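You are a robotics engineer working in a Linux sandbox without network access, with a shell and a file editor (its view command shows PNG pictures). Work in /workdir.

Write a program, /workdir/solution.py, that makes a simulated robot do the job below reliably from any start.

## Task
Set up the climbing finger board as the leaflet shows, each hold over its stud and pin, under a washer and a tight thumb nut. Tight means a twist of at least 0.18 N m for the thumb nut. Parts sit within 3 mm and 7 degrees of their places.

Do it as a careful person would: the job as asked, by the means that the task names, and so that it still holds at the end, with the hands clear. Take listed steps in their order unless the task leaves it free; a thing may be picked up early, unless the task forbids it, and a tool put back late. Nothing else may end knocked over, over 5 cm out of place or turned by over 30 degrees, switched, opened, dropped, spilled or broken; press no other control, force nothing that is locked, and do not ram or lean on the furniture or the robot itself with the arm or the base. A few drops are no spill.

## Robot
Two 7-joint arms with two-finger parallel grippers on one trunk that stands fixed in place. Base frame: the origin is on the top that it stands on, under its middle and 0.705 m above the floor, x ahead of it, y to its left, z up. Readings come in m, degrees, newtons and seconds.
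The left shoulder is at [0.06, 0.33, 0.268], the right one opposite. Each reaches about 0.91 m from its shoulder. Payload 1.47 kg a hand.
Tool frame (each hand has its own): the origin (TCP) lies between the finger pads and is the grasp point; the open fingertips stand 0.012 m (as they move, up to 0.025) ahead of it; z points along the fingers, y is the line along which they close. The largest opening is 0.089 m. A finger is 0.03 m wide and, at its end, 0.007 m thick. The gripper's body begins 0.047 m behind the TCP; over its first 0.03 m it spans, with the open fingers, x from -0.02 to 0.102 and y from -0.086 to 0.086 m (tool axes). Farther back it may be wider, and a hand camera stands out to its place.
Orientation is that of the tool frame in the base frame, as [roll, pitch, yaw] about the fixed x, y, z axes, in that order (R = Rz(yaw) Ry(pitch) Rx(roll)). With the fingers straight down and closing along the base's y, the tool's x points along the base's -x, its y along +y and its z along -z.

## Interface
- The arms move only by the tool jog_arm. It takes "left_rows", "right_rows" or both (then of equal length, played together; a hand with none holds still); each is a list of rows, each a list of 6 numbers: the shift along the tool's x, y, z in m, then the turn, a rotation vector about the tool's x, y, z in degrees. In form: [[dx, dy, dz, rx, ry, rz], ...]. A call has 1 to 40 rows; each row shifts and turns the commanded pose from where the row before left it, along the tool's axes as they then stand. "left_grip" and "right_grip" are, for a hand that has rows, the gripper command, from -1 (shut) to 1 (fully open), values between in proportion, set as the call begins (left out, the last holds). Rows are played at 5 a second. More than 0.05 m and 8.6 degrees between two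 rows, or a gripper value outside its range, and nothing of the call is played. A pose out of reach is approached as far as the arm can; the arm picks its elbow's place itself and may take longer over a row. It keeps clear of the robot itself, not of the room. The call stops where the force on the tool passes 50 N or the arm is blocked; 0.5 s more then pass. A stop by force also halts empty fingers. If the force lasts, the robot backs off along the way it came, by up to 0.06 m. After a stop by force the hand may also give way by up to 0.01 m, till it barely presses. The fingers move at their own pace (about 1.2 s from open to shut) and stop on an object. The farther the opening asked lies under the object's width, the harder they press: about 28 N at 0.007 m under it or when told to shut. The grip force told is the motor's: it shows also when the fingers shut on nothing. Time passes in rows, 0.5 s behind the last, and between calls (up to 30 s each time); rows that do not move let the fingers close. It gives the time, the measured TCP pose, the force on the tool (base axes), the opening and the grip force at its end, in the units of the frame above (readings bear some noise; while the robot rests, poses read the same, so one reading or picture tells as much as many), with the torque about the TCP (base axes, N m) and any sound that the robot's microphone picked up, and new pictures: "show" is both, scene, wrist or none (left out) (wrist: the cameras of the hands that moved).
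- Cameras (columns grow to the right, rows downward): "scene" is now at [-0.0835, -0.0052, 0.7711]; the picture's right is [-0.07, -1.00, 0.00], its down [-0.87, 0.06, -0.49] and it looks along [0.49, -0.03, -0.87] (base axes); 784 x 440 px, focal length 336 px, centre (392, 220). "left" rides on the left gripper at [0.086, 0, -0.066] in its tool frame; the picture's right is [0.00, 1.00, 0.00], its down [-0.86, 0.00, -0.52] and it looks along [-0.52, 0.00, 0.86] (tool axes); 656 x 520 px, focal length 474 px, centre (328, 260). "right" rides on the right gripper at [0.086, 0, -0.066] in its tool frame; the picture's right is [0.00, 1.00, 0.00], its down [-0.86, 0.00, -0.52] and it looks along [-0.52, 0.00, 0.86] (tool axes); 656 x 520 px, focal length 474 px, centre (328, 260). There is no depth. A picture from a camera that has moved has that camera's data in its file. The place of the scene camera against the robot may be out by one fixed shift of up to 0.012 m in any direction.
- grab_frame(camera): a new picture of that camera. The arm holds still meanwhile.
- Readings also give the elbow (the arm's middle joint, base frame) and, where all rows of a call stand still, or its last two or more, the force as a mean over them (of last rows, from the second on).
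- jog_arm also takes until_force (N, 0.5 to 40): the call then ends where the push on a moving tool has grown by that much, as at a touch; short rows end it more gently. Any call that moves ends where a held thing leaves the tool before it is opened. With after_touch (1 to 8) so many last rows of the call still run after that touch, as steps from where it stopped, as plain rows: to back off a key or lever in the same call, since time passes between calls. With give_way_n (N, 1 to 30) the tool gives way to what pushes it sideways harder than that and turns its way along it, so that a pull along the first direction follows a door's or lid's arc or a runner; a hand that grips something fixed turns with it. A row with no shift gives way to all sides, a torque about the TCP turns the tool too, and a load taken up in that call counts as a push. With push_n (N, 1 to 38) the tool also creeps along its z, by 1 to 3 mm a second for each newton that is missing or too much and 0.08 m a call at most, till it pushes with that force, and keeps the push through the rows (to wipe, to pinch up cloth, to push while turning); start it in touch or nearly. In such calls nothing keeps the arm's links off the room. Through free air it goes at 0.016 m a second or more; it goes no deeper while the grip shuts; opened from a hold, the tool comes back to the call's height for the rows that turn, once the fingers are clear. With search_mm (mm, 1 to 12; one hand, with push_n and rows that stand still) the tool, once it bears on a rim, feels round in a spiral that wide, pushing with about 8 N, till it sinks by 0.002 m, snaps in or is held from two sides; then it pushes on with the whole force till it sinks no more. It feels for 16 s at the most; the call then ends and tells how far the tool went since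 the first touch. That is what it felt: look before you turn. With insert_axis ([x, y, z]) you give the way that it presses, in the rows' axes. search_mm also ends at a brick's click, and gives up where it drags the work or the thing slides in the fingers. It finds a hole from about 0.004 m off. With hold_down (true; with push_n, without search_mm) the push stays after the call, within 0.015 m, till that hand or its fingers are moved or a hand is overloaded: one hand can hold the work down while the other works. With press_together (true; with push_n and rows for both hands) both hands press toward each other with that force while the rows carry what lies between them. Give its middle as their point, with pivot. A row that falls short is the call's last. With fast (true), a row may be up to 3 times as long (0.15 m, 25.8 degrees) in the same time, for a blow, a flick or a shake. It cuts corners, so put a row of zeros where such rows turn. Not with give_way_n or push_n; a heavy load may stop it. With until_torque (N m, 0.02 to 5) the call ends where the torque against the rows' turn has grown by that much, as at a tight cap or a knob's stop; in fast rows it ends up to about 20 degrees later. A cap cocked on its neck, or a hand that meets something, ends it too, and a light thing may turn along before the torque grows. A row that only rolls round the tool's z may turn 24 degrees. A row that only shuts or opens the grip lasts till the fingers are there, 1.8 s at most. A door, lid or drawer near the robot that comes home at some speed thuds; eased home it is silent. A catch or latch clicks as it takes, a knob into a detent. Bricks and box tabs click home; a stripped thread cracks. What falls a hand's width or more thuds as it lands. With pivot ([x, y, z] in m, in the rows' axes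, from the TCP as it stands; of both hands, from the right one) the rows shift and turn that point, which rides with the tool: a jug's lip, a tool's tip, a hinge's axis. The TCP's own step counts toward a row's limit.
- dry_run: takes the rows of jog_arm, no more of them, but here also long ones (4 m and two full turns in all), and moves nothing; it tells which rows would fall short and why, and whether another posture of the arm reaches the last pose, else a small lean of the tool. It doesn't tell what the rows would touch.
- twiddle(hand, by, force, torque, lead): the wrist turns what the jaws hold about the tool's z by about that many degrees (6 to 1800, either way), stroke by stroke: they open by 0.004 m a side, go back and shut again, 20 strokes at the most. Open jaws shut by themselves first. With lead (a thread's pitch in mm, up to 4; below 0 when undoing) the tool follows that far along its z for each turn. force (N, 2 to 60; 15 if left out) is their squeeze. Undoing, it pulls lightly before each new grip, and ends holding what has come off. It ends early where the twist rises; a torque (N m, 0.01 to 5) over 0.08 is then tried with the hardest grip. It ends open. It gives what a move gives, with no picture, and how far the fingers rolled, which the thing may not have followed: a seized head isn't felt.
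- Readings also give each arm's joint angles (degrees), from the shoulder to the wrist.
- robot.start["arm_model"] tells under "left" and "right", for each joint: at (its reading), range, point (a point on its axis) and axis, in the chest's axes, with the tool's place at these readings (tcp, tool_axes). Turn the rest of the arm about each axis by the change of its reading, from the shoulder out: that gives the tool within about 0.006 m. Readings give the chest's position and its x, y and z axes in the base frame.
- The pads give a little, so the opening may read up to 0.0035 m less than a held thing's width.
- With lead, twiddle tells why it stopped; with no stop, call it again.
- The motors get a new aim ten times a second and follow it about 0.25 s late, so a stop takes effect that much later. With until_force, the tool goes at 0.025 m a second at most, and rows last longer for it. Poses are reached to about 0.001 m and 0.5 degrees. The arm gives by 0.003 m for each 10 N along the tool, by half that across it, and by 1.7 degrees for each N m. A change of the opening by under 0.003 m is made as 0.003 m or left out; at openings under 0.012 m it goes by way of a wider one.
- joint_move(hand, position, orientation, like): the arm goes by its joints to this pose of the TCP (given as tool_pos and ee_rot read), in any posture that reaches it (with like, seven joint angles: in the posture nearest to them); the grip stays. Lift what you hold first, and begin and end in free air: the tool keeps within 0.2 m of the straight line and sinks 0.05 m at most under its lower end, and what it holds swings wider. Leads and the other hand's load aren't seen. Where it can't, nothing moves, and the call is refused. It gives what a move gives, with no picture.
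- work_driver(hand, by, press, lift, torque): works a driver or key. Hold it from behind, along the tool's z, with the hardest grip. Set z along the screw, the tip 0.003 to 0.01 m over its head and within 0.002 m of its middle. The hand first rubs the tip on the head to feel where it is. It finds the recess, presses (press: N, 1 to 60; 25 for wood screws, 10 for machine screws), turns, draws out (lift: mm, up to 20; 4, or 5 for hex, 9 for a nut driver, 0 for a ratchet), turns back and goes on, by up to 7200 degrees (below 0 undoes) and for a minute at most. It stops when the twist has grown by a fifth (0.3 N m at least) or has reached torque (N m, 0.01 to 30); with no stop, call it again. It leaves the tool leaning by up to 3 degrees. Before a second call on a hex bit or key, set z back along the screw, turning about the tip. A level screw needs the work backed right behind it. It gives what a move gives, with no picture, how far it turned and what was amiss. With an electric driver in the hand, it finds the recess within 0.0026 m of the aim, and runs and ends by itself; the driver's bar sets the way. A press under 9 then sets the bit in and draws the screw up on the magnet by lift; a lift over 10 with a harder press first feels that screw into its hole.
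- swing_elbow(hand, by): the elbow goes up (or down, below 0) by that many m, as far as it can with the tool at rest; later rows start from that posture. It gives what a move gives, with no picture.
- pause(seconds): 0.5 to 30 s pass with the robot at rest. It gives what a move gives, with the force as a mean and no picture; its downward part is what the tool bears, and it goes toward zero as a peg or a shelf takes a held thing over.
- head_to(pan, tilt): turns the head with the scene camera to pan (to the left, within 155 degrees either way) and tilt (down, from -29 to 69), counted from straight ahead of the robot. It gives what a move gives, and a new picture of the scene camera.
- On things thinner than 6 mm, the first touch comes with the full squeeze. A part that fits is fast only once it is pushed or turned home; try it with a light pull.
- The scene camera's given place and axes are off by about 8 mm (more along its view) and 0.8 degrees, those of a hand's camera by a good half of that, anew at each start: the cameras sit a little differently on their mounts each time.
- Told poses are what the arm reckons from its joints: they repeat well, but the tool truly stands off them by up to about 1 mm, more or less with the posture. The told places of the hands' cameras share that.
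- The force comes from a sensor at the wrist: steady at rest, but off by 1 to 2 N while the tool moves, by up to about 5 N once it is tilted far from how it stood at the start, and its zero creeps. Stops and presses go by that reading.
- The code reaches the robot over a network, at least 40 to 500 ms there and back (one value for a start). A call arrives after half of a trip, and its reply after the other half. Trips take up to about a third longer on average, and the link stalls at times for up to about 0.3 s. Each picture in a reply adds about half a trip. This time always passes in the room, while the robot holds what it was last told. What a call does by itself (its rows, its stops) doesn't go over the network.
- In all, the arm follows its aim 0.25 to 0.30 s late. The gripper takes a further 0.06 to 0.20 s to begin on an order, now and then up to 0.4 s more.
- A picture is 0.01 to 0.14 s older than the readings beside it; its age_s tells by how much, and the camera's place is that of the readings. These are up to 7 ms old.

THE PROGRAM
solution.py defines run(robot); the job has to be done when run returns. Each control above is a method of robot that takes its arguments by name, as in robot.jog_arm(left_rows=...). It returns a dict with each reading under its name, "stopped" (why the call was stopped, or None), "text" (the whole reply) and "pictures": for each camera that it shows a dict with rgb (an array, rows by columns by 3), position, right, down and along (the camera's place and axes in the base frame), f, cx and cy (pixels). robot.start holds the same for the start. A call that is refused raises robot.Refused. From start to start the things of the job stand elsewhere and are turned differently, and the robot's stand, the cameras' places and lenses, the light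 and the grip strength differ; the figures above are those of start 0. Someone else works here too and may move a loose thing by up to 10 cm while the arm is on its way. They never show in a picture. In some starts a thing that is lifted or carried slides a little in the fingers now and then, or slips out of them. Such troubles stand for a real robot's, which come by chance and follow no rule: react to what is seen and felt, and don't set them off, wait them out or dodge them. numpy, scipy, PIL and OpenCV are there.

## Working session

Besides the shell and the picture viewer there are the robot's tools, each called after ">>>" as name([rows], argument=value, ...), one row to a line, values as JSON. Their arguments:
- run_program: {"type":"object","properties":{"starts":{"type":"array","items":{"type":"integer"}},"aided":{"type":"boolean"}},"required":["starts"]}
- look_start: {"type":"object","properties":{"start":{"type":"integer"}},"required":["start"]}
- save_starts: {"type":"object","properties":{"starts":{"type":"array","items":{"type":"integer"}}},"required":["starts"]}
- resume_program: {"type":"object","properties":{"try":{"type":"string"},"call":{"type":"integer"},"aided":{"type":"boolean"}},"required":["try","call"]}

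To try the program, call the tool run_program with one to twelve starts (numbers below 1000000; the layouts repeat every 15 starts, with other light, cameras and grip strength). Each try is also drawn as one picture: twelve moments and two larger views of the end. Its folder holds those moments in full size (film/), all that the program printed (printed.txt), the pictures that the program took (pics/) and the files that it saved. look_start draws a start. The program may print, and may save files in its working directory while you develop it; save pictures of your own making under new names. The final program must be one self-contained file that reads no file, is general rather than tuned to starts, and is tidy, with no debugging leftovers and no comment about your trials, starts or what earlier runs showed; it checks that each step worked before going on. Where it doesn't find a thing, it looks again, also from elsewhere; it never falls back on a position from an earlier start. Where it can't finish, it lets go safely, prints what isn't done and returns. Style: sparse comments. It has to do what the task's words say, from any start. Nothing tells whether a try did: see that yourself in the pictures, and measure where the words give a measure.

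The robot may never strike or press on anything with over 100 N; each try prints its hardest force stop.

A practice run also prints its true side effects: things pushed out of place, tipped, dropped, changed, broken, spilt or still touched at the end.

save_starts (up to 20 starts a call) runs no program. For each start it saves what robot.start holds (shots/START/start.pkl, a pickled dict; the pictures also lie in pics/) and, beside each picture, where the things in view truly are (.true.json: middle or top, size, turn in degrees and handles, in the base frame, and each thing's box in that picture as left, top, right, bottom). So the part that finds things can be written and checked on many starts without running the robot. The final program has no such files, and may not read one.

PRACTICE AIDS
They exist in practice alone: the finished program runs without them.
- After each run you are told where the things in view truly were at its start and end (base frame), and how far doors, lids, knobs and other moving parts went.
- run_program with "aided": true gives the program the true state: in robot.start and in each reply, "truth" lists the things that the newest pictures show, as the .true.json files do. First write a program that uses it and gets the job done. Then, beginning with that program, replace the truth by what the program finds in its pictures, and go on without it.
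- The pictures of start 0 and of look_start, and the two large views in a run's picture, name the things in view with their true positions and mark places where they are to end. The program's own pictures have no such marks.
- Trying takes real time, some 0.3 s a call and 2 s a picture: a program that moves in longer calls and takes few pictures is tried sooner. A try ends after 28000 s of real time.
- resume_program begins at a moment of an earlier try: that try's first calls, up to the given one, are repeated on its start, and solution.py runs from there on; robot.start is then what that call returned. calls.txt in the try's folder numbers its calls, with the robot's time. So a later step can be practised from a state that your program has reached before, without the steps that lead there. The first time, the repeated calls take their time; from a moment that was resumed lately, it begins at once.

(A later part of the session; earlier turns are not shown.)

```bash
cd /workdir; wc -l src/*.py; cat src/i_plan.py
```

```text
   121 src/a_geom.py
   118 src/b_kin.py
   140 src/c_shapes.py
   144 src/d_view.py
    92 src/e0_fit.py
   225 src/e1_find.py
   188 src/f_room.py
   349 src/g_arm.py
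   265 src/h_survey.py
   248 src/i_plan.py
   435 src/j_job.py
  2325 total
# ---------------------------------------------------------------- choosing a grasp

MOST_SLANT = 69    # of the tool against the plumb line


@dataclass(eq=False)
class Pinch:
    """A line through a part, in its own frame, along which the fingers can close."""
    centre: np.ndarray
    axes: np.ndarray    # of the tool, before it leans
    width: float
    depths: tuple    # how far past the line the fingertips may reach, in mm, best first
    cost: float = 0.0

    def tool(self, lean, aside, depth):
        offset = (-aside * MM, 0, depth * MM - tip_reach(self.width))
        return pose(self.axes @ turn(1, lean), self.centre) @ pose(p=offset)


@lru_cache(None)
def pinches(shape):
    middle = shape.middle
    if shape is WASHER:
        return [Pinch(middle, hand_down(yaw), 22 * MM, (4.5, 3, 1.4)) for yaw in range(0, 360, 30)]
    if shape is NUT:
        return ([Pinch(UP * 10 * MM, hand_down(yaw), 28.4 * MM, (6.5, 4.5, 3)) for yaw in range(15, 360, 30)]
                + [Pinch(middle, turn(0, side), shape.height, (7, 3), 1) for side in (90, -90)])
    if shape is PEG:
        return [Pinch(UP * z * MM, hand_down(yaw), 25 * MM, (10, 7, 4.5), cost)
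                for yaw in range(0, 360, 30) for z, cost in ((56, 0), (63, 0.4), (46, 0.4))]
    if shape in RUNGS.values():
        depth = middle[2] / MM
        return [pinch for yaw in (0, 180) for x in (0, -12, 12, -24, 24, -36, 36) for pinch in (
            Pinch(middle + (x * MM, 0, 0), hand_down(yaw), 24 * MM, (depth - 3, depth / 2 - 1), abs(x) * 0.03),
            *(Pinch(middle + (x * MM, side * 9 * MM, 0), turn(0, -90 * side) @ hand_down(yaw), shape.height, (4,),
                    1 + abs(x) * 0.03) for side in (-1, 1)))]
    ring, found = shape.points[np.isclose(shape.points[:, 2], 8 * MM)], []
    for yaw in range(0, 360, 10):
        R = hand_down(yaw)
        a, b = (np.average(ring, 0, np.exp(side * ring @ R[:, 1] / (0.3 * MM))) for side in (1, -1))
        width, skew = np.ptp(ring @ R[:, 1]), angle_between(a - b, R[:, 1])
        if skew < 9 and width < 83 * MM:
            cost = 0.08 * skew + 0.03 * (width / MM - 50) + 0.5 * max(width / MM - 74, 0)
            found.append(Pinch((a + b) / 2 - UP * MM, R, width, (4.8, 3.2), cost))
    return found


def approach(T):
    """The way by which the fingers leave a part without rubbing it."""
    return unit(UP - T[:3, 1] * T[2, 1])


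@dataclass(eq=False)
class Plan:
    arm: Arm
    part: Part
    tool: np.ndarray    # in the part's frame
    width: float
    opening: float    # for the way down to the part
    goal: np.ndarray    # of the part
    release: float    # opening at the goal
    cost: float
    mounts: bool = False


def fingertips(T, width):
    return apply(T, block((-15, 15), (-width / 2 / MM - 6, width / 2 / MM + 6), (tip_reach(width) / MM,)))


def rounded(T, step):
    return np.round(np.r_[T[:3, :3].ravel() * 20, T[:3, 3] / step] + 0.13).astype(int).tobytes()


class Planner:
    """Looks for the easiest way for one arm to take a part from where it lies to one of several goals."""

    def __init__(self, room, arm, part):
        self.room, self.arm, self.part = room, arm, part
        self.tightness, self.strains, self.in_range = {}, {}, {}

    def room_for(self, T, width, plays):
        """The cost of the tightness around the hand at T, and the opening to come or go with."""
        key = rounded(T, 0.3 * MM), width, plays
        if key in self.tightness:
            return self.tightness[key]
        tips, best = fingertips(T, width), (np.inf, None)
        clear = min(tips[:, 2].min(), self.room.gap(tips, self.room.slabs, 0.01).min()) > 0.4 * MM
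        for k, play in enumerate(plays if clear else ()):
            opening = min(width + play * MM, FULL_OPENING)
            surface, things = self.room.hand_gaps(T, (width, opening), self.part)
            for by in (0.012, 0.025, 0.045) if min(surface, things) > 0.4 * MM else ():
                things = min(things, self.room.hand_gaps(shifted(T, approach(T) * by), (opening,), self.part)[1])
            cost = 0.3 * k + 0.4 * max(2 - surface / MM, 0) + 0.15 * max(4 - things / MM, 0)
            if surface > 0.4 * MM and things > 0.8 * MM and cost < best[0]:
                best = cost, opening
            if best[0] < 0.3 * (k + 1):
                break
        self.tightness[key] = best
        return best

    def strain(self, T, grip=None):
        """The cost of the arm's posture for coming straight down to T."""
        key = rounded(T, 0.03)
        if key not in self.strains:
            above = self.arm.raised(T, None if grip is None else self.part, grip)
            self.strains[key] = self.arm.best_posture(above, [T])[1]
        return self.strains[key]

    def reachable(self, T):
        key = rounded(T, 0.015)
        if key not in self.in_range:
            self.in_range[key] = (angle_between(T[:3, 2], -UP) < MOST_SLANT
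                                  and len(self.arm.kin.postures(shifted(T, UP * 0.04))) > 0)
        return self.in_range[key]

    def arrival(self, tool, width, goals):
        """The best of the goals, each given as (cost, pose), with its whole cost and the opening to leave with."""
        options = []
        for cost, goal in goals:
            T = goal @ tool
            if len(options) < 5 and self.reachable(T):
                tight, opening = self.room_for(T, width, (10, 6))
                if tight < np.inf and self.strain(T, inv(tool)) < np.inf:
                    options.append((cost + tight + self.strain(T, inv(tool)), goal, opening))
                    if options[-1][0] < cost + 0.8:
                        break
        return min(options, key=lambda option: option[0], default=(np.inf, None, None))

    def search(self, goals_for, mounts=False, limit=np.inf):
        """goals_for(tool, width, start) lists the goals for a grasp of the part that lies at start."""
        shape, T = self.part.shape, self.part.pose
        if shape in (WASHER, PEG) and T[2, 2] < 0.99:
            T = T @ pose(turn(2, heading(T[2, :3])))
        candidates = []
        for start in [T, T @ shape.half_turn(0)][:1 + shape.reversible]:
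            for pinch in pinches(shape):
                for lean in [*range(-180, 180, 10), 67]:
                    R = start[:3, :3] @ pinch.axes @ turn(1, lean)
                    slant, off_axis = angle_between(R[:, 2], -UP), angle_between(R[:, 2], -start[:3, 2])
                    if slant < MOST_SLANT and not (mounts and off_axis > MOST_SLANT) and abs(R[2, 1]) < 0.5:
                        failed = sum(turn_between(R, failure) < 25 for failure in self.part.failures)
                        cost = pinch.cost + 0.02 * (off_axis + slant) + 3 * abs(R[2, 1]) + 1.5 * failed
                        candidates.append((cost + 0.001 * turn_between(R, self.arm.tcp), start, pinch, lean))
        best, found = None, 0
        for cost, start, pinch, lean in sorted(candidates, key=lambda c: c[0]):
            if cost + 0.6 + 0.15 * found > limit:
                break
            if not self.reachable(start @ pinch.tool(lean, 0, pinch.depths[0])):
                continue
            shifts = sorted((0.05 * abs(aside) + 0.2 * (pinch.depths[0] - depth), aside, depth)
                            for aside in (0, -5, 5, -10, 10) for depth in pinch.depths)
            tried = 0
            for extra, aside, depth in shifts:
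                tool = pinch.tool(lean, aside, depth)
                if cost + extra + 0.6 > limit or tried > 2:
                    break
                tight, opening = self.room_for(start @ tool, pinch.width, (14, 9, 5))
                if cost + extra + tight + 0.6 >= limit:
                    continue
                total = cost + extra + tight + self.strain(start @ tool)
                if total + 0.3 >= limit:
                    break
                tried += 1
                more, goal, release = self.arrival(tool, pinch.width, goals_for(tool, pinch.width, start))
                found += more < np.inf
                if total + more < limit:
                    limit, back = total + more, inv(self.part.pose) @ start
                    best = Plan(self.arm, self.part, back @ tool, pinch.width, opening, goal @ inv(back), release,
                                limit, mounts)
        return best

    def direct(self, target, limit=np.inf):
        """A plan that ends with the part at its place on the board; a washer is let go a little above it."""
        shape = self.part.shape
        target = shifted(self.room.board @ target, UP * NUT_START * (shape is NUT))

        def goals(tool, width, start):
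            if not shape.round:
                return [(0, target @ flat_pose(0, 0, 0, yaw)) for yaw in (0, 180)[:1 + shape.reversible]]
            now, then = heading((start @ tool)[:, 1]), heading((target @ tool)[:, 1])
            drop = max(3.5 * MM - fingertips(tool, width)[:, 2].min(), 2 * MM) if shape is WASHER else 0
            return [(max(drop - 6 * MM, 0) * 300, target @ flat_pose(0, 0, drop, yaw - then))
                    for yaw in sorted(range(0, 360, 30), key=lambda yaw: abs(wrapped(yaw - now))) if drop < 10 * MM]

        return self.search(goals, True, limit)

    def spots(self, away_from, count=5):
        """Free places near the middle of the bench; on the board itself only for want of better."""
        room, shape = self.room, self.part.shape
        size = shape.size if shape is PEG else np.linalg.norm((shape.points - shape.middle)[:, :2], axis=1).max()
        holes = apply(room.board, np.c_[PEG_HOLES, np.zeros(6)] * MM)[:, :2]
        steps, places = np.arange(-0.16, 0.161, 0.01), []
        for slab in room.slabs:
            grid = apply(inv(slab.back), [(x, y, slab.high) for x in steps for y in steps])
            places.append(grid[slab.beside(grid) < -size - 0.012])
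        places = np.vstack(places)
        free = np.minimum(room.gap(places + UP * 5 * MM, room.things(self.part), 0.09), room.clearance(places) - 0.04)
        free = np.minimum(free, cKDTree(holes).query(places[:, :2])[0] - 0.005) - size
        cost = np.linalg.norm(places - room.board[:3, 3], axis=1) + 12 * np.maximum(0.04 - free, 0)
        cost[places[:, 2] > BOARD_TOP / 2] += np.inf if shape is PEG or away_from is not None else 0.3
        cost[free < 0.006] = np.inf
        if away_from is not None:
            cost[np.linalg.norm(places - away_from, axis=1) < 0.13] = np.inf
        spots = []
        while len(spots) < count and cost.min() < np.inf:
            spots.append(places[cost.argmin()])
            cost[np.linalg.norm(places - spots[-1], axis=1) < 0.08] = np.inf
        return spots

    def resting_goals(self, tilts, away_from=None):
        """A lister of goals on free spots, with the part's axis at one of the tilts, given as (cost, degrees)."""
        shape, spots = self.part.shape, self.spots(away_from)

        def goals(tool, width, start):
            axis, found = start[:3, 2], []
            toward = axis if axis[2] > -0.9 else -(start @ tool)[:3, 2] + 0.05 * (start @ tool)[:3, 0]
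            for cost, tilt in tilts:
                R = swing(axis, turn(2, heading(toward)) @ turn(1, tilt) @ UP) @ start[:3, :3]
                own, tips = (-((p - shape.middle) @ R[2]).min() for p in (shape.points, fingertips(tool, width)))
                drop = max(tips + MM - own, 0.5 * MM)
                if angle_between(R @ tool[:3, 2], -UP) < MOST_SLANT and drop < 8 * MM:
                    found += [(cost + 0.2 * k + 400 * drop,
                               pose(turn(2, yaw) @ R, spot + UP * (own + drop)) @ pose(p=-shape.middle))
                              for k, spot in enumerate(spots) for yaw in (0, 45, -45, 90, -90, 135, -135, 180)]
            return found

        return goals

    def aside(self, tilts, away_from=None, limit=np.inf):
        """A plan that sets the part down on a free spot, for a better grasp or to be out of the way."""
        return self.search(self.resting_goals(tilts, away_from), False, limit)

    def unload(self):
        """A plan that sets down the part that the arm holds."""
        arm, tool = self.arm, inv(self.arm.grip)
        for tilts in (righting_tilts(self.part.shape), [(0, 90)]):
            goals = self.resting_goals(tilts)(tool, arm.opening, arm.tcp @ arm.grip)
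            cost, goal, release = self.arrival(tool, arm.opening, goals)
            if goal is not None:
                return Plan(arm, self.part, tool, arm.opening, release, goal, release, cost)
        return None


def righting_tilts(shape):
    """Tilts from which a part that is let go comes to stand upright, each with its cost."""
    return [(0, 0)] if shape is PEG else [(0, 0), (1, 15), (2, 25)] + [(3, 35), (4, 45)] * (shape is not NUT)
```

```bash
cd /workdir; cat src/j_job.py
```

```text
# ---------------------------------------------------------------- doing the job

PITCH = 1.25    # mm
TIGHT = 0.27    # N m
SQUEEZE = 10 * MM
ATTEMPTS = 12


def entry_level(shape):
    """The height at which a part first meets what it goes on or into."""
    return BOARD_TOP if shape is PEG else DOWEL_TOP if shape in RUNGS.values() else STUD_TOP


def lined_up(shape, T, goal):
    """The goal; for a round part that is at T, with the spin that it has."""
    return pose(swing(T[:3, 2], goal[:3, 2]) @ T[:3, :3], goal[:3, 3]) if shape.round else goal


def sits_at(shape, T, goal):
    """Whether a part at T is at the goal; a nut may be anywhere on its thread."""
    off = inv(goal) @ T
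    turned = angle_between(off[:3, 2], UP) if shape.round else turn_between(off, np.eye(4))
    if shape.reversible:
        turned = min(turned, 180 - turned)
    x, y, z = apply(off, shape.middle) - shape.middle
    return turned < 6 and np.hypot(x, y) < 2.7 * MM and -2.5 * MM < z < 2.5 * MM + NUT_START * (shape is NUT)


def seen_at(shape, goal, views):
    """The part's pose, if the pictures show such a part at the goal."""
    guesses = [goal @ flat_pose(0, 0, 0, spin) for spin in ((0, 10, 20) if shape is NUT else (0,))]
    tilt = 0.5 if shape in RUNGS.values() else 3
    found = best_fit(shape, guesses, views, doubts=(2, 2, 2, tilt, tilt, 10), reaches=(8, 5, 3, 2))
    note('seen_at', shape.name, show(inv(goal) @ found.pose), 'sc %.2f h %.2f seen %.2f' % (found.score, found.holes, found.seen))  #D
    near = np.abs(apply(found.pose, shape.middle) - apply(goal, shape.middle))[2] < 2.5 * MM
    return found.pose if found.score > 0.5 and near and sits_at(shape, found.pose, goal) else None


class Job(Bench):
    def __init__(self, robot):
        super().__init__(robot)
        self.done = {}    # the part of each finished step

    def on_board(self, part):
        return self.room.on_board(part.middle)

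    def plan_with(self, parts, make):
        """The best plan that make(planner, limit) gives for one of the parts, with the nearer arm if it can."""
        nearest = self.nearest_arm(parts[0].middle)
        for arm in (nearest, nearest.other):
            arm.other.park()
            best = None
            for part in parts:
                if not best or best.cost > 4:
                    best = make(Planner(self.room, arm, part), best.cost if best else np.inf) or best
            if best:
                return best
        return None

    def plan_aside(self, parts, away_from=None):
        shape = parts[0].shape
        return (self.plan_with(parts, lambda planner, limit: planner.aside(righting_tilts(shape), away_from, limit))
                or self.plan_with(parts, lambda planner, limit: planner.aside([(0, 90)], away_from, limit)))

    def choose(self, shape, target):
        """The next move toward the target: straight there, by way of a better grasp, or to clear the way."""
        others = [part for kind in STOCK if kind is not shape for part in self.loose(kind)]
        for stray in filter(self.on_board, others):
            plan = self.plan_aside([stray], apply(self.room.board, target[:3, 3]))
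            if plan:
                return plan
        reach = lambda part: np.linalg.norm(self.nearest_arm(part.middle).kin.shoulder[:2] - part.middle[:2])
        parts = sorted(self.loose(shape),
                       key=lambda part: reach(part) - 0.3 * abs(part.pose[2, 2]) + 0.1 * len(part.failures))
        for group in filter(None, (list(filter(self.on_board, parts)), parts)):
            plan = self.plan_with(group, lambda planner, limit: planner.direct(target, limit))
            if plan and not plan.part.moved:
                planner = Planner(self.room, plan.arm, plan.part)
                plan = planner.aside(righting_tilts(shape), limit=plan.cost - 2.5) or plan
            plan = plan or self.plan_aside(group)
            if plan:
                return plan
        crowding = [(other.solid.gap(part.middle) - 0.6 * other.middle[2], other, part)
                    for part in parts for other in others + parts if other is not part]
        for gap, other, part in sorted(crowding, key=lambda entry: entry[0]):
            plan = gap < 0.07 and self.plan_aside([other], part.middle)
            if plan:
                return plan
        raise Lost(f"no grasp reaches the {shape.name}")

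    def look_past_pegs(self, arm):
        """A picture without the places where a peg in the board could be taken for the one that is handled."""
        view = arm.look()
        for part in self.room.parts:
            if part.placed and part.shape is PEG:
                view.cover(PEG.bodies, part.pose)
        return view

    def track(self, part, views):
        """Refines the part's pose from close by, and checks that the last picture still shows it there."""
        shape = part.shape
        found = refit(shape, part.pose, views, (3, 3, 0.6, 6, 6, 8), (12, 8, 5, 3, 2))
        last = fit(shape, found.pose, views[-1:], (0.5, 0.5, 0.5, 2, 2, 2), reaches=(3, 2))
        moved = np.linalg.norm(apply(found.pose, shape.middle) - part.middle)
        note('track', part.shape.name, show(found.pose), 'sc %.2f h %.2f seen %.2f last %.2f moved %.1f turn %.1f' % (found.score, found.holes, found.seen, last.score, moved * 1e3, turn_between(found.pose, part.pose)))  #D
        if last.score < 0.33 or moved > (5 if found.convincing else 2.5) * MM:
            raise Trouble(f"the {shape.name} is not where it was")
        part.move(found.pose)

    def pick(self, plan):
        arm, part = plan.arm, plan.part
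        self.take_turn(arm)
        T = part.pose @ plan.tool
        arm.go(arm.raised(T), [T])
        views = [arm.look()]
        self.track(part, views)
        T = part.pose @ plan.tool
        top = apply(part.pose, part.shape.points)[:, 2].max()
        near = shifted(T, approach(T) * (top + 6 * MM - fingertips(T, plan.width)[:, 2].min()))
        arm.must_jog(near, step=0.005, opening=plan.opening, until_force=6)
        self.track(part, views + [arm.look()])
        T, unloaded = part.pose @ plan.tool, arm.force
        way = approach(T) * distance(T, near)
        arm.must_jog(shifted(T, way), T, step=0.003, until_force=6)
        arm.set_opening(plan.width - SQUEEZE)
        note('closed %.1f of %.1f' % (arm.opening * 1e3, plan.width * 1e3), 'F', arm.force, show(inv(T) @ arm.tcp))  #D
        if not -5 * MM < arm.opening - plan.width < 3 * MM:
            arm.set_opening(plan.opening)
            raise Trouble(f"the fingers missed the {part.shape.name}")
        gripped = arm.tcp
        arm.load, arm.grip = part, pose(p=(inv(gripped) @ T)[:3, 3] * (1, 0, 1)) @ inv(plan.tool)
        for _ in range(3):
            if arm.jog(shifted(gripped, way), step=0.003, until_force=6) or unloaded[2] - arm.force[2] > 3:
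                break
        note('lifted', arm.force - unloaded)  #D
        if unloaded[2] - arm.force[2] > 3 or distance(arm.tcp, gripped) < 5 * MM:
            arm.jog(gripped, step=0.003)
            self.let_go(arm, plan.opening)
            raise Trouble(f"the {part.shape.name} does not come free")
        arm.rise()

    def sight_load(self, arm, view):
        """Sees how the part sits in the fingers, where it may have slid, most likely downward."""
        shape, up, across = arm.load.shape, approach(arm.tcp), arm.tcp[:3, 1]
        axes, spin = np.c_[np.cross(across, up), across, up], 1 if shape.round else 4
        held, back = arm.tcp @ arm.grip @ pose(p=shape.middle), pose(p=-shape.middle)
        slides = [nudged(held, np.r_[axes @ (x, 0, z) * MM, across * np.radians(tilt)]) @ back
                  for x, z in ((0, 0), (0, -3), (0, -7), (-5, 0), (5, 0)) for tilt in (-12, 0, 12)]
        fits = [fit(shape, held @ back, [view], (1, 0.4, 0.5, 1, 3, spin), axes)]
        fits += [fit(shape, T, [view], (0.5, 0.4, 2, 1.5, 8, spin), axes) for T in slides]

        def belief(found):
            x, _, z = (apply(found.pose, shape.middle) - held[:3, 3]) @ axes / MM
            return found.merit - 0.05 * abs(x) - max(0.04 * z, -0.012 * z) - 0.003 * turn_between(found.pose, held)

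        found = max(fits, key=lambda f: belief(f) + 0.03 * (f is fits[0]))
        for f in {fits[0]: 0, found: 0}: note('in hand', shape.name, (apply(f.pose, shape.middle) - held[:3, 3]) @ axes * 1e3, np.degrees(rotvec(f.pose[:3, :3] @ held[:3, :3].T)) @ axes, 'sc %.2f h %.2f seen %.2f open %.1f' % (f.score, f.holes, f.seen, arm.opening * 1e3))  #D
        if found.convincing or found is fits[0] and found.score > 0.4:
            arm.grip = inv(arm.tcp) @ found.pose
        arm.load.move(arm.tcp @ arm.grip)

    def tool_for(self, arm, goal, above=0.0):
        return shifted(lined_up(arm.load.shape, arm.tcp @ arm.grip, goal), UP * above) @ inv(arm.grip)

    def bring(self, plan, above):
        """Carries the part to about that height over its goal."""
        arm, T = plan.arm, plan.goal @ plan.tool
        arm.go(arm.raised(T, arm.load, arm.grip), [T])
        if not arm.jog(shifted(T, UP * above), step=0.005, until_force=4):
            arm.must_jog(shifted(arm.tcp, UP * 0.006))

    def let_go(self, arm, opening):
        part, arm.load = arm.load, None
        part.move(arm.tcp @ arm.grip)
        part.doubted = True
        arm.set_opening(opening)
        arm.must_jog(shifted(arm.tcp, approach(arm.tcp) * 0.03), step=0.006)

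    def set_aside(self, plan):
        arm = plan.arm
        self.bring(plan, 0.012)
        self.sight_load(arm, arm.look())
        arm.jog(self.tool_for(arm, plan.goal, 0.012), until_force=4)
        arm.jog(self.tool_for(arm, plan.goal, -2 * MM), step=0.0012, until_force=3)
        plan.part.moved = True
        self.let_go(arm, plan.release)

    def feel_way(self, arm, free_force, free_torque):
        """Leans lightly on what the part has met and yields to the push of the chamfers. Returns whether it sank."""
        shape, top, square = arm.load.shape, arm.tcp[2, 3], 0
        firm = 2 if shape is WASHER else 3.5
        for _ in range(14):
            push, lever = arm.force - free_force, apply(arm.tcp @ arm.grip, shape.middle) - arm.tcp[:3, 3]
            sideways = np.linalg.norm(push[:2])
            twist = 0 if shape.round else (arm.torque - free_torque - np.cross(lever, push))[2]
            note('feel', push, 'tw %.3f' % twist, (arm.tcp @ arm.grip)[:3, 3] * 1e3)  #D
            if top - arm.tcp[2, 3] > 2.5 * MM and push[2] < firm:
                return True
            square += push[2] > firm and sideways < 0.2 * push[2] and abs(twist) < 0.02
            if square > 2:
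                break
            shift = np.r_[push[:2] * min(0.5, 0.8 / (sideways + 0.01)), np.clip(0.5 * (push[2] - 1.5 * firm), -0.8, 1)]
            spin = np.radians(np.clip(8 * twist, -0.7, 0.7)) * UP
            arm.play([nudged(arm.tcp, np.r_[shift * MM - np.cross(spin, lever), spin])], rest=3)
        return False

    def press_home(self, arm, level):
        """Pushes the part straight down to the level, feeling its way in where it catches."""
        washer = arm.load.shape is WASHER
        arm.play([], rest=3)
        free, left = (arm.force, arm.torque), lambda: (arm.tcp @ arm.grip)[2, 3] - level
        for _ in range(4):
            arm.jog(shifted(arm.tcp, -UP * (left() + 2 * MM * (not washer))), step=0.0016,
                    until_force=2.5 if washer else 5)
            note('left %.1f' % (left() * 1e3), 'F', arm.force, show(arm.tcp @ arm.grip))  #D
            if left() < 2 * MM or not self.feel_way(arm, *free):
                break
        return left() < (8 if arm.load.shape is PEG else 3.2) * MM

    def mount(self, plan):
        arm, shape, room = plan.arm, plan.part.shape, self.room
        place = inv(room.board) @ plan.goal
        above = entry_level(shape) - apply(place, shape.points)[:, 2].min() + 4 * MM
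        self.bring(plan, above)
        for ahead, aside in ((0, 0), (2.2, 0), (-2.2, 0), (0, 0), (0, 2.2), (0, -2.2), (4.2, 0), (-4.2, 0)):
            view = self.look_past_pegs(arm)
            self.sight_load(arm, view)
            self.follow_board([view])
            across = unit(arm.tcp[:3, 1] * (1, 1, 0))
            goal = shifted(room.board @ place, (np.cross(across, UP) * ahead + across * aside) * MM)
            if self.board_doubted:
                raise Trouble("the finger board is not where it was")
            if min(room.hand_gaps(self.tool_for(arm, room.board @ place), (arm.opening,), arm.load)) < -1.5 * MM:
                raise Trouble(f"the {shape.name} has slid too far in the fingers")
            for _ in range(2):
                if distance(arm.tcp, self.tool_for(arm, goal, above)) > 0.5 * MM:
                    arm.play([self.tool_for(arm, goal, above)], step=0.002, rest=1, until_force=6)
            note('aimed', show(inv(shifted(goal, UP * above)) @ arm.tcp @ arm.grip))  #D
            start = arm.tcp
            if self.press_home(arm, goal[2, 3]) and (shape is not WASHER or self.still_level(arm)):
                return self.let_go(arm, plan.release)
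            arm.must_jog(shifted(arm.tcp, UP * (start[2, 3] - arm.tcp[2, 3])), step=0.004)
        raise Trouble(f"the {shape.name} does not go home")

    def still_level(self, arm):
        """A washer that met the stud with its face has been tipped in the fingers."""
        found = fit(WASHER, arm.tcp @ arm.grip, [arm.look()], (1, 1, 1, 3, 3, 1), reaches=(6, 4, 2.5, 2))
        note('level', show(inv(arm.tcp @ arm.grip) @ found.pose), 'sc %.2f h %.2f' % (found.score, found.holes))  #D
        return found.score > 0.5

    def confirm(self, arm, shape, target):
        """The part's pose if the hand's camera shows it at its place on the board while the hand rises."""
        views = [self.look_past_pegs(arm)]
        arm.rise()
        views.append(self.look_past_pegs(arm))
        self.follow_board(views)
        return seen_at(shape, self.room.board @ target, views)

    def straddle(self, nut, target):
        """Sets open fingers beside two flats of a nut, with the arm free to turn it; returns that arm.

        The elbow wanders while the wrist turns, so the arm that stands farther from the leaflet comes first.
        """
        def way(arm, pinch):
            T = nut.pose @ pinch.tool(0, 0, pinch.depths[0])
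            then = [T @ pose(turn(2, roll)) for roll in (0, 60, 120, 180, 210)]
            return arm.best_posture(arm.raised(T), then)[1], then

        for arm in sorted(self.arms, key=lambda arm: -self.room.leaflet_gap(arm.kin.shoulder)):
            arm.other.park()
            arm.rise()
            cost, then = min((way(arm, pinch) for pinch in pinches(NUT)[:12]), key=lambda option: option[0])
            if cost < np.inf:
                arm.go(arm.raised(then[0]), then)
                self.follow_board([arm.look()])
                off = ((self.room.board @ target)[:3, 3] - nut.pose[:3, 3]) * (1, 1, 0)
                nut.move(shifted(nut.pose, off))
                arm.must_jog(shifted(then[0], off), step=0.005, opening=0.044, until_force=6)
                note('straddle', arm.hand, arm.q, show(arm.tcp), off * 1e3)  #D
                return arm
        raise Trouble("no arm can turn the thumb nut")

    def twist(self, arm, by):
        """Turns the nut between the fingers; returns how far, and whether it stopped at the full torque."""
        rolled = arm.call("twiddle", hand=arm.hand, by=by, lead=PITCH, torque=TIGHT)["fingers rolled"] or 0
        return rolled, "torque asked for" in (arm.stopped or "")

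    def screw(self, nut, target):
        """Turns a nut down its stud; returns whether it is tight on its washer."""
        arm = self.straddle(nut, target)
        seat = self.room.board @ target
        grip, turned, tight = inv(arm.tcp) @ nut.pose, 0.0, False
        needed = (nut.pose[2, 3] - seat[2, 3]) / MM / PITCH * 360
        while not tight and turned < needed + 900:
            rolled, stalled = self.twist(arm, 600)
            turned += max(rolled, 30)
            if stalled:
                rolled, stalled = self.twist(arm, 120)
                turned, tight = turned + rolled, stalled and rolled < 60
            nut.move(lined_up(NUT, arm.tcp @ grip, shifted(seat, UP * max(needed - turned, 0) / 360 * PITCH * MM)))
            note('turned %.0f of %.0f' % (turned, needed), arm.q, 'gap %.1f' % (arm.gaps(arm.q[None], True)[0] * 1e3), show(arm.tcp))  #D
            if not tight and arm.gaps(arm.q[None], True)[0] < 0.012:
                break
        jammed = tight and turned < needed - 600
        if jammed:
            arm.call("twiddle", hand=arm.hand, by=-max(turned, 90), lead=-PITCH, force=40)
            arm.set_opening(0.044)
        arm.must_jog(shifted(arm.tcp, UP * 0.03), step=0.006)
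        seen, again = self.confirm(arm, NUT, target) is not None, nut.tightened
        nut.tightened = tight and not jammed
        return nut.tightened and (seen or again)

    def recover(self):
        """Empties the hands and takes them out from among the parts."""
        for arm in self.arms:
            for _ in range(3):
                try:
                    arm.rise()
                    plan = arm.load and Planner(self.room, arm, arm.load).unload()
                    if plan:
                        self.set_aside(plan)
                    if not arm.load:
                        break
                except Trouble as trouble:
                    note('RECOVER', trouble)  #D
                    continue
            if arm.load:
                arm.jog(shifted(arm.tcp, -UP * arm.tcp[2, 3]), step=0.004, until_force=4)
                self.let_go(arm, arm.opening + 8 * MM)

    def fetch(self, shape, target):
        """Makes one move toward the target; returns the part if it is then seen there."""
        plan = self.choose(shape, target)
        arm, part, grasp = plan.arm, plan.part, plan.part.pose @ plan.tool
        note('PLAN', part.shape.name, plan.mounts, arm.hand, 'cost %.1f' % plan.cost, show(grasp), '->', show(plan.goal @ plan.tool), 'open %.0f' % (plan.opening * 1e3))  #D
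        try:
            self.pick(plan)
            if not plan.mounts:
                return self.set_aside(plan)
            self.mount(plan)
        except Trouble:
            part.doubted = True
            part.failures.append(grasp)
            raise
        T = self.confirm(arm, shape, shifted(target, UP * NUT_START * (shape is NUT)))
        if T is None:
            return None
        part.move(T)
        return part

    def attempt(self, shape, target):
        """Returns the part once it is at the target for good."""
        self.find_doubted()
        self.hunt(shape)
        if not self.loose(shape):
            raise Lost(f"a {shape.name} is nowhere to be seen")
        there = [part for part in self.loose(shape) if sits_at(shape, part.pose, self.room.board @ target)]
        part = there[0] if there else self.fetch(shape, target)
        if not part:
            return None
        if shape is NUT:
            part.move(lined_up(NUT, part.pose, flat_pose(*part.pose[:3, 3])))
            part.doubted = True
            if not self.screw(part, target):
                return None
        part.move(lined_up(shape, flat_pose(0, 0, 0, heading(part.pose[:, 0])), self.room.board @ target))
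        part.placed, part.doubted = True, False
        return part

    def persist(self, action, attempts):
        """The action's first result, or None; the hands are cleared after each attempt that goes wrong."""
        for left in reversed(range(attempts)):
            try:
                result = action()
            except Trouble as trouble:
                note('TROUBLE', trouble)  #D
                if isinstance(trouble, Lost) or not left:
                    raise
                self.recover()
                continue
            if result:
                return result
        return None

    def do_step(self, k):
        shape, target = self.steps[k]
        part = self.persist(lambda: self.attempt(shape, target), ATTEMPTS)
        if not part:
            raise Lost(f"the {shape.name} could not be put in place")
        self.done[k] = part

    def inspect(self):
        """Looks the board over, and reopens the step of each rung or peg that is not seen at its place."""
        views = self.persist(self.survey_board, 3)
        for k, part in list(self.done.items()):
            if (part.shape is PEG or part.shape in RUNGS.values()) and seen_at(part.shape, part.pose, views) is None:
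                part.placed, part.doubted = False, True
                del self.done[k]

    def build(self):
        for k in range(len(self.steps)):
            if k not in self.done:
                save_state(self, f'state{k}.pkl'); note('STEP', k)  #D
                self.do_step(k)

    def work(self):
        self.persist(self.survey, 3)
        self.build()
        self.inspect()
        self.build()

    def withdraw(self):
        self.recover()
        for arm in self.arms:
            arm.park()

    def undone(self):
        if not self.steps:
            return "the whole set-up"
        left = [shape.name for k, (shape, _) in enumerate(self.steps) if k not in self.done]
        return ", ".join(left) or "the last check"


def run(robot):
    job = Job(robot)
    try:
        job.work()
    except Exception as trouble:
        print(f"Stopped: {trouble}. Not done: {job.undone()}.")
        import traceback; note(traceback.format_exc())  #D
    try:
        job.withdraw()
    except Trouble as trouble:
        print(f"The arms are not parked: {trouble}.")
    save_state(job)  #D
```

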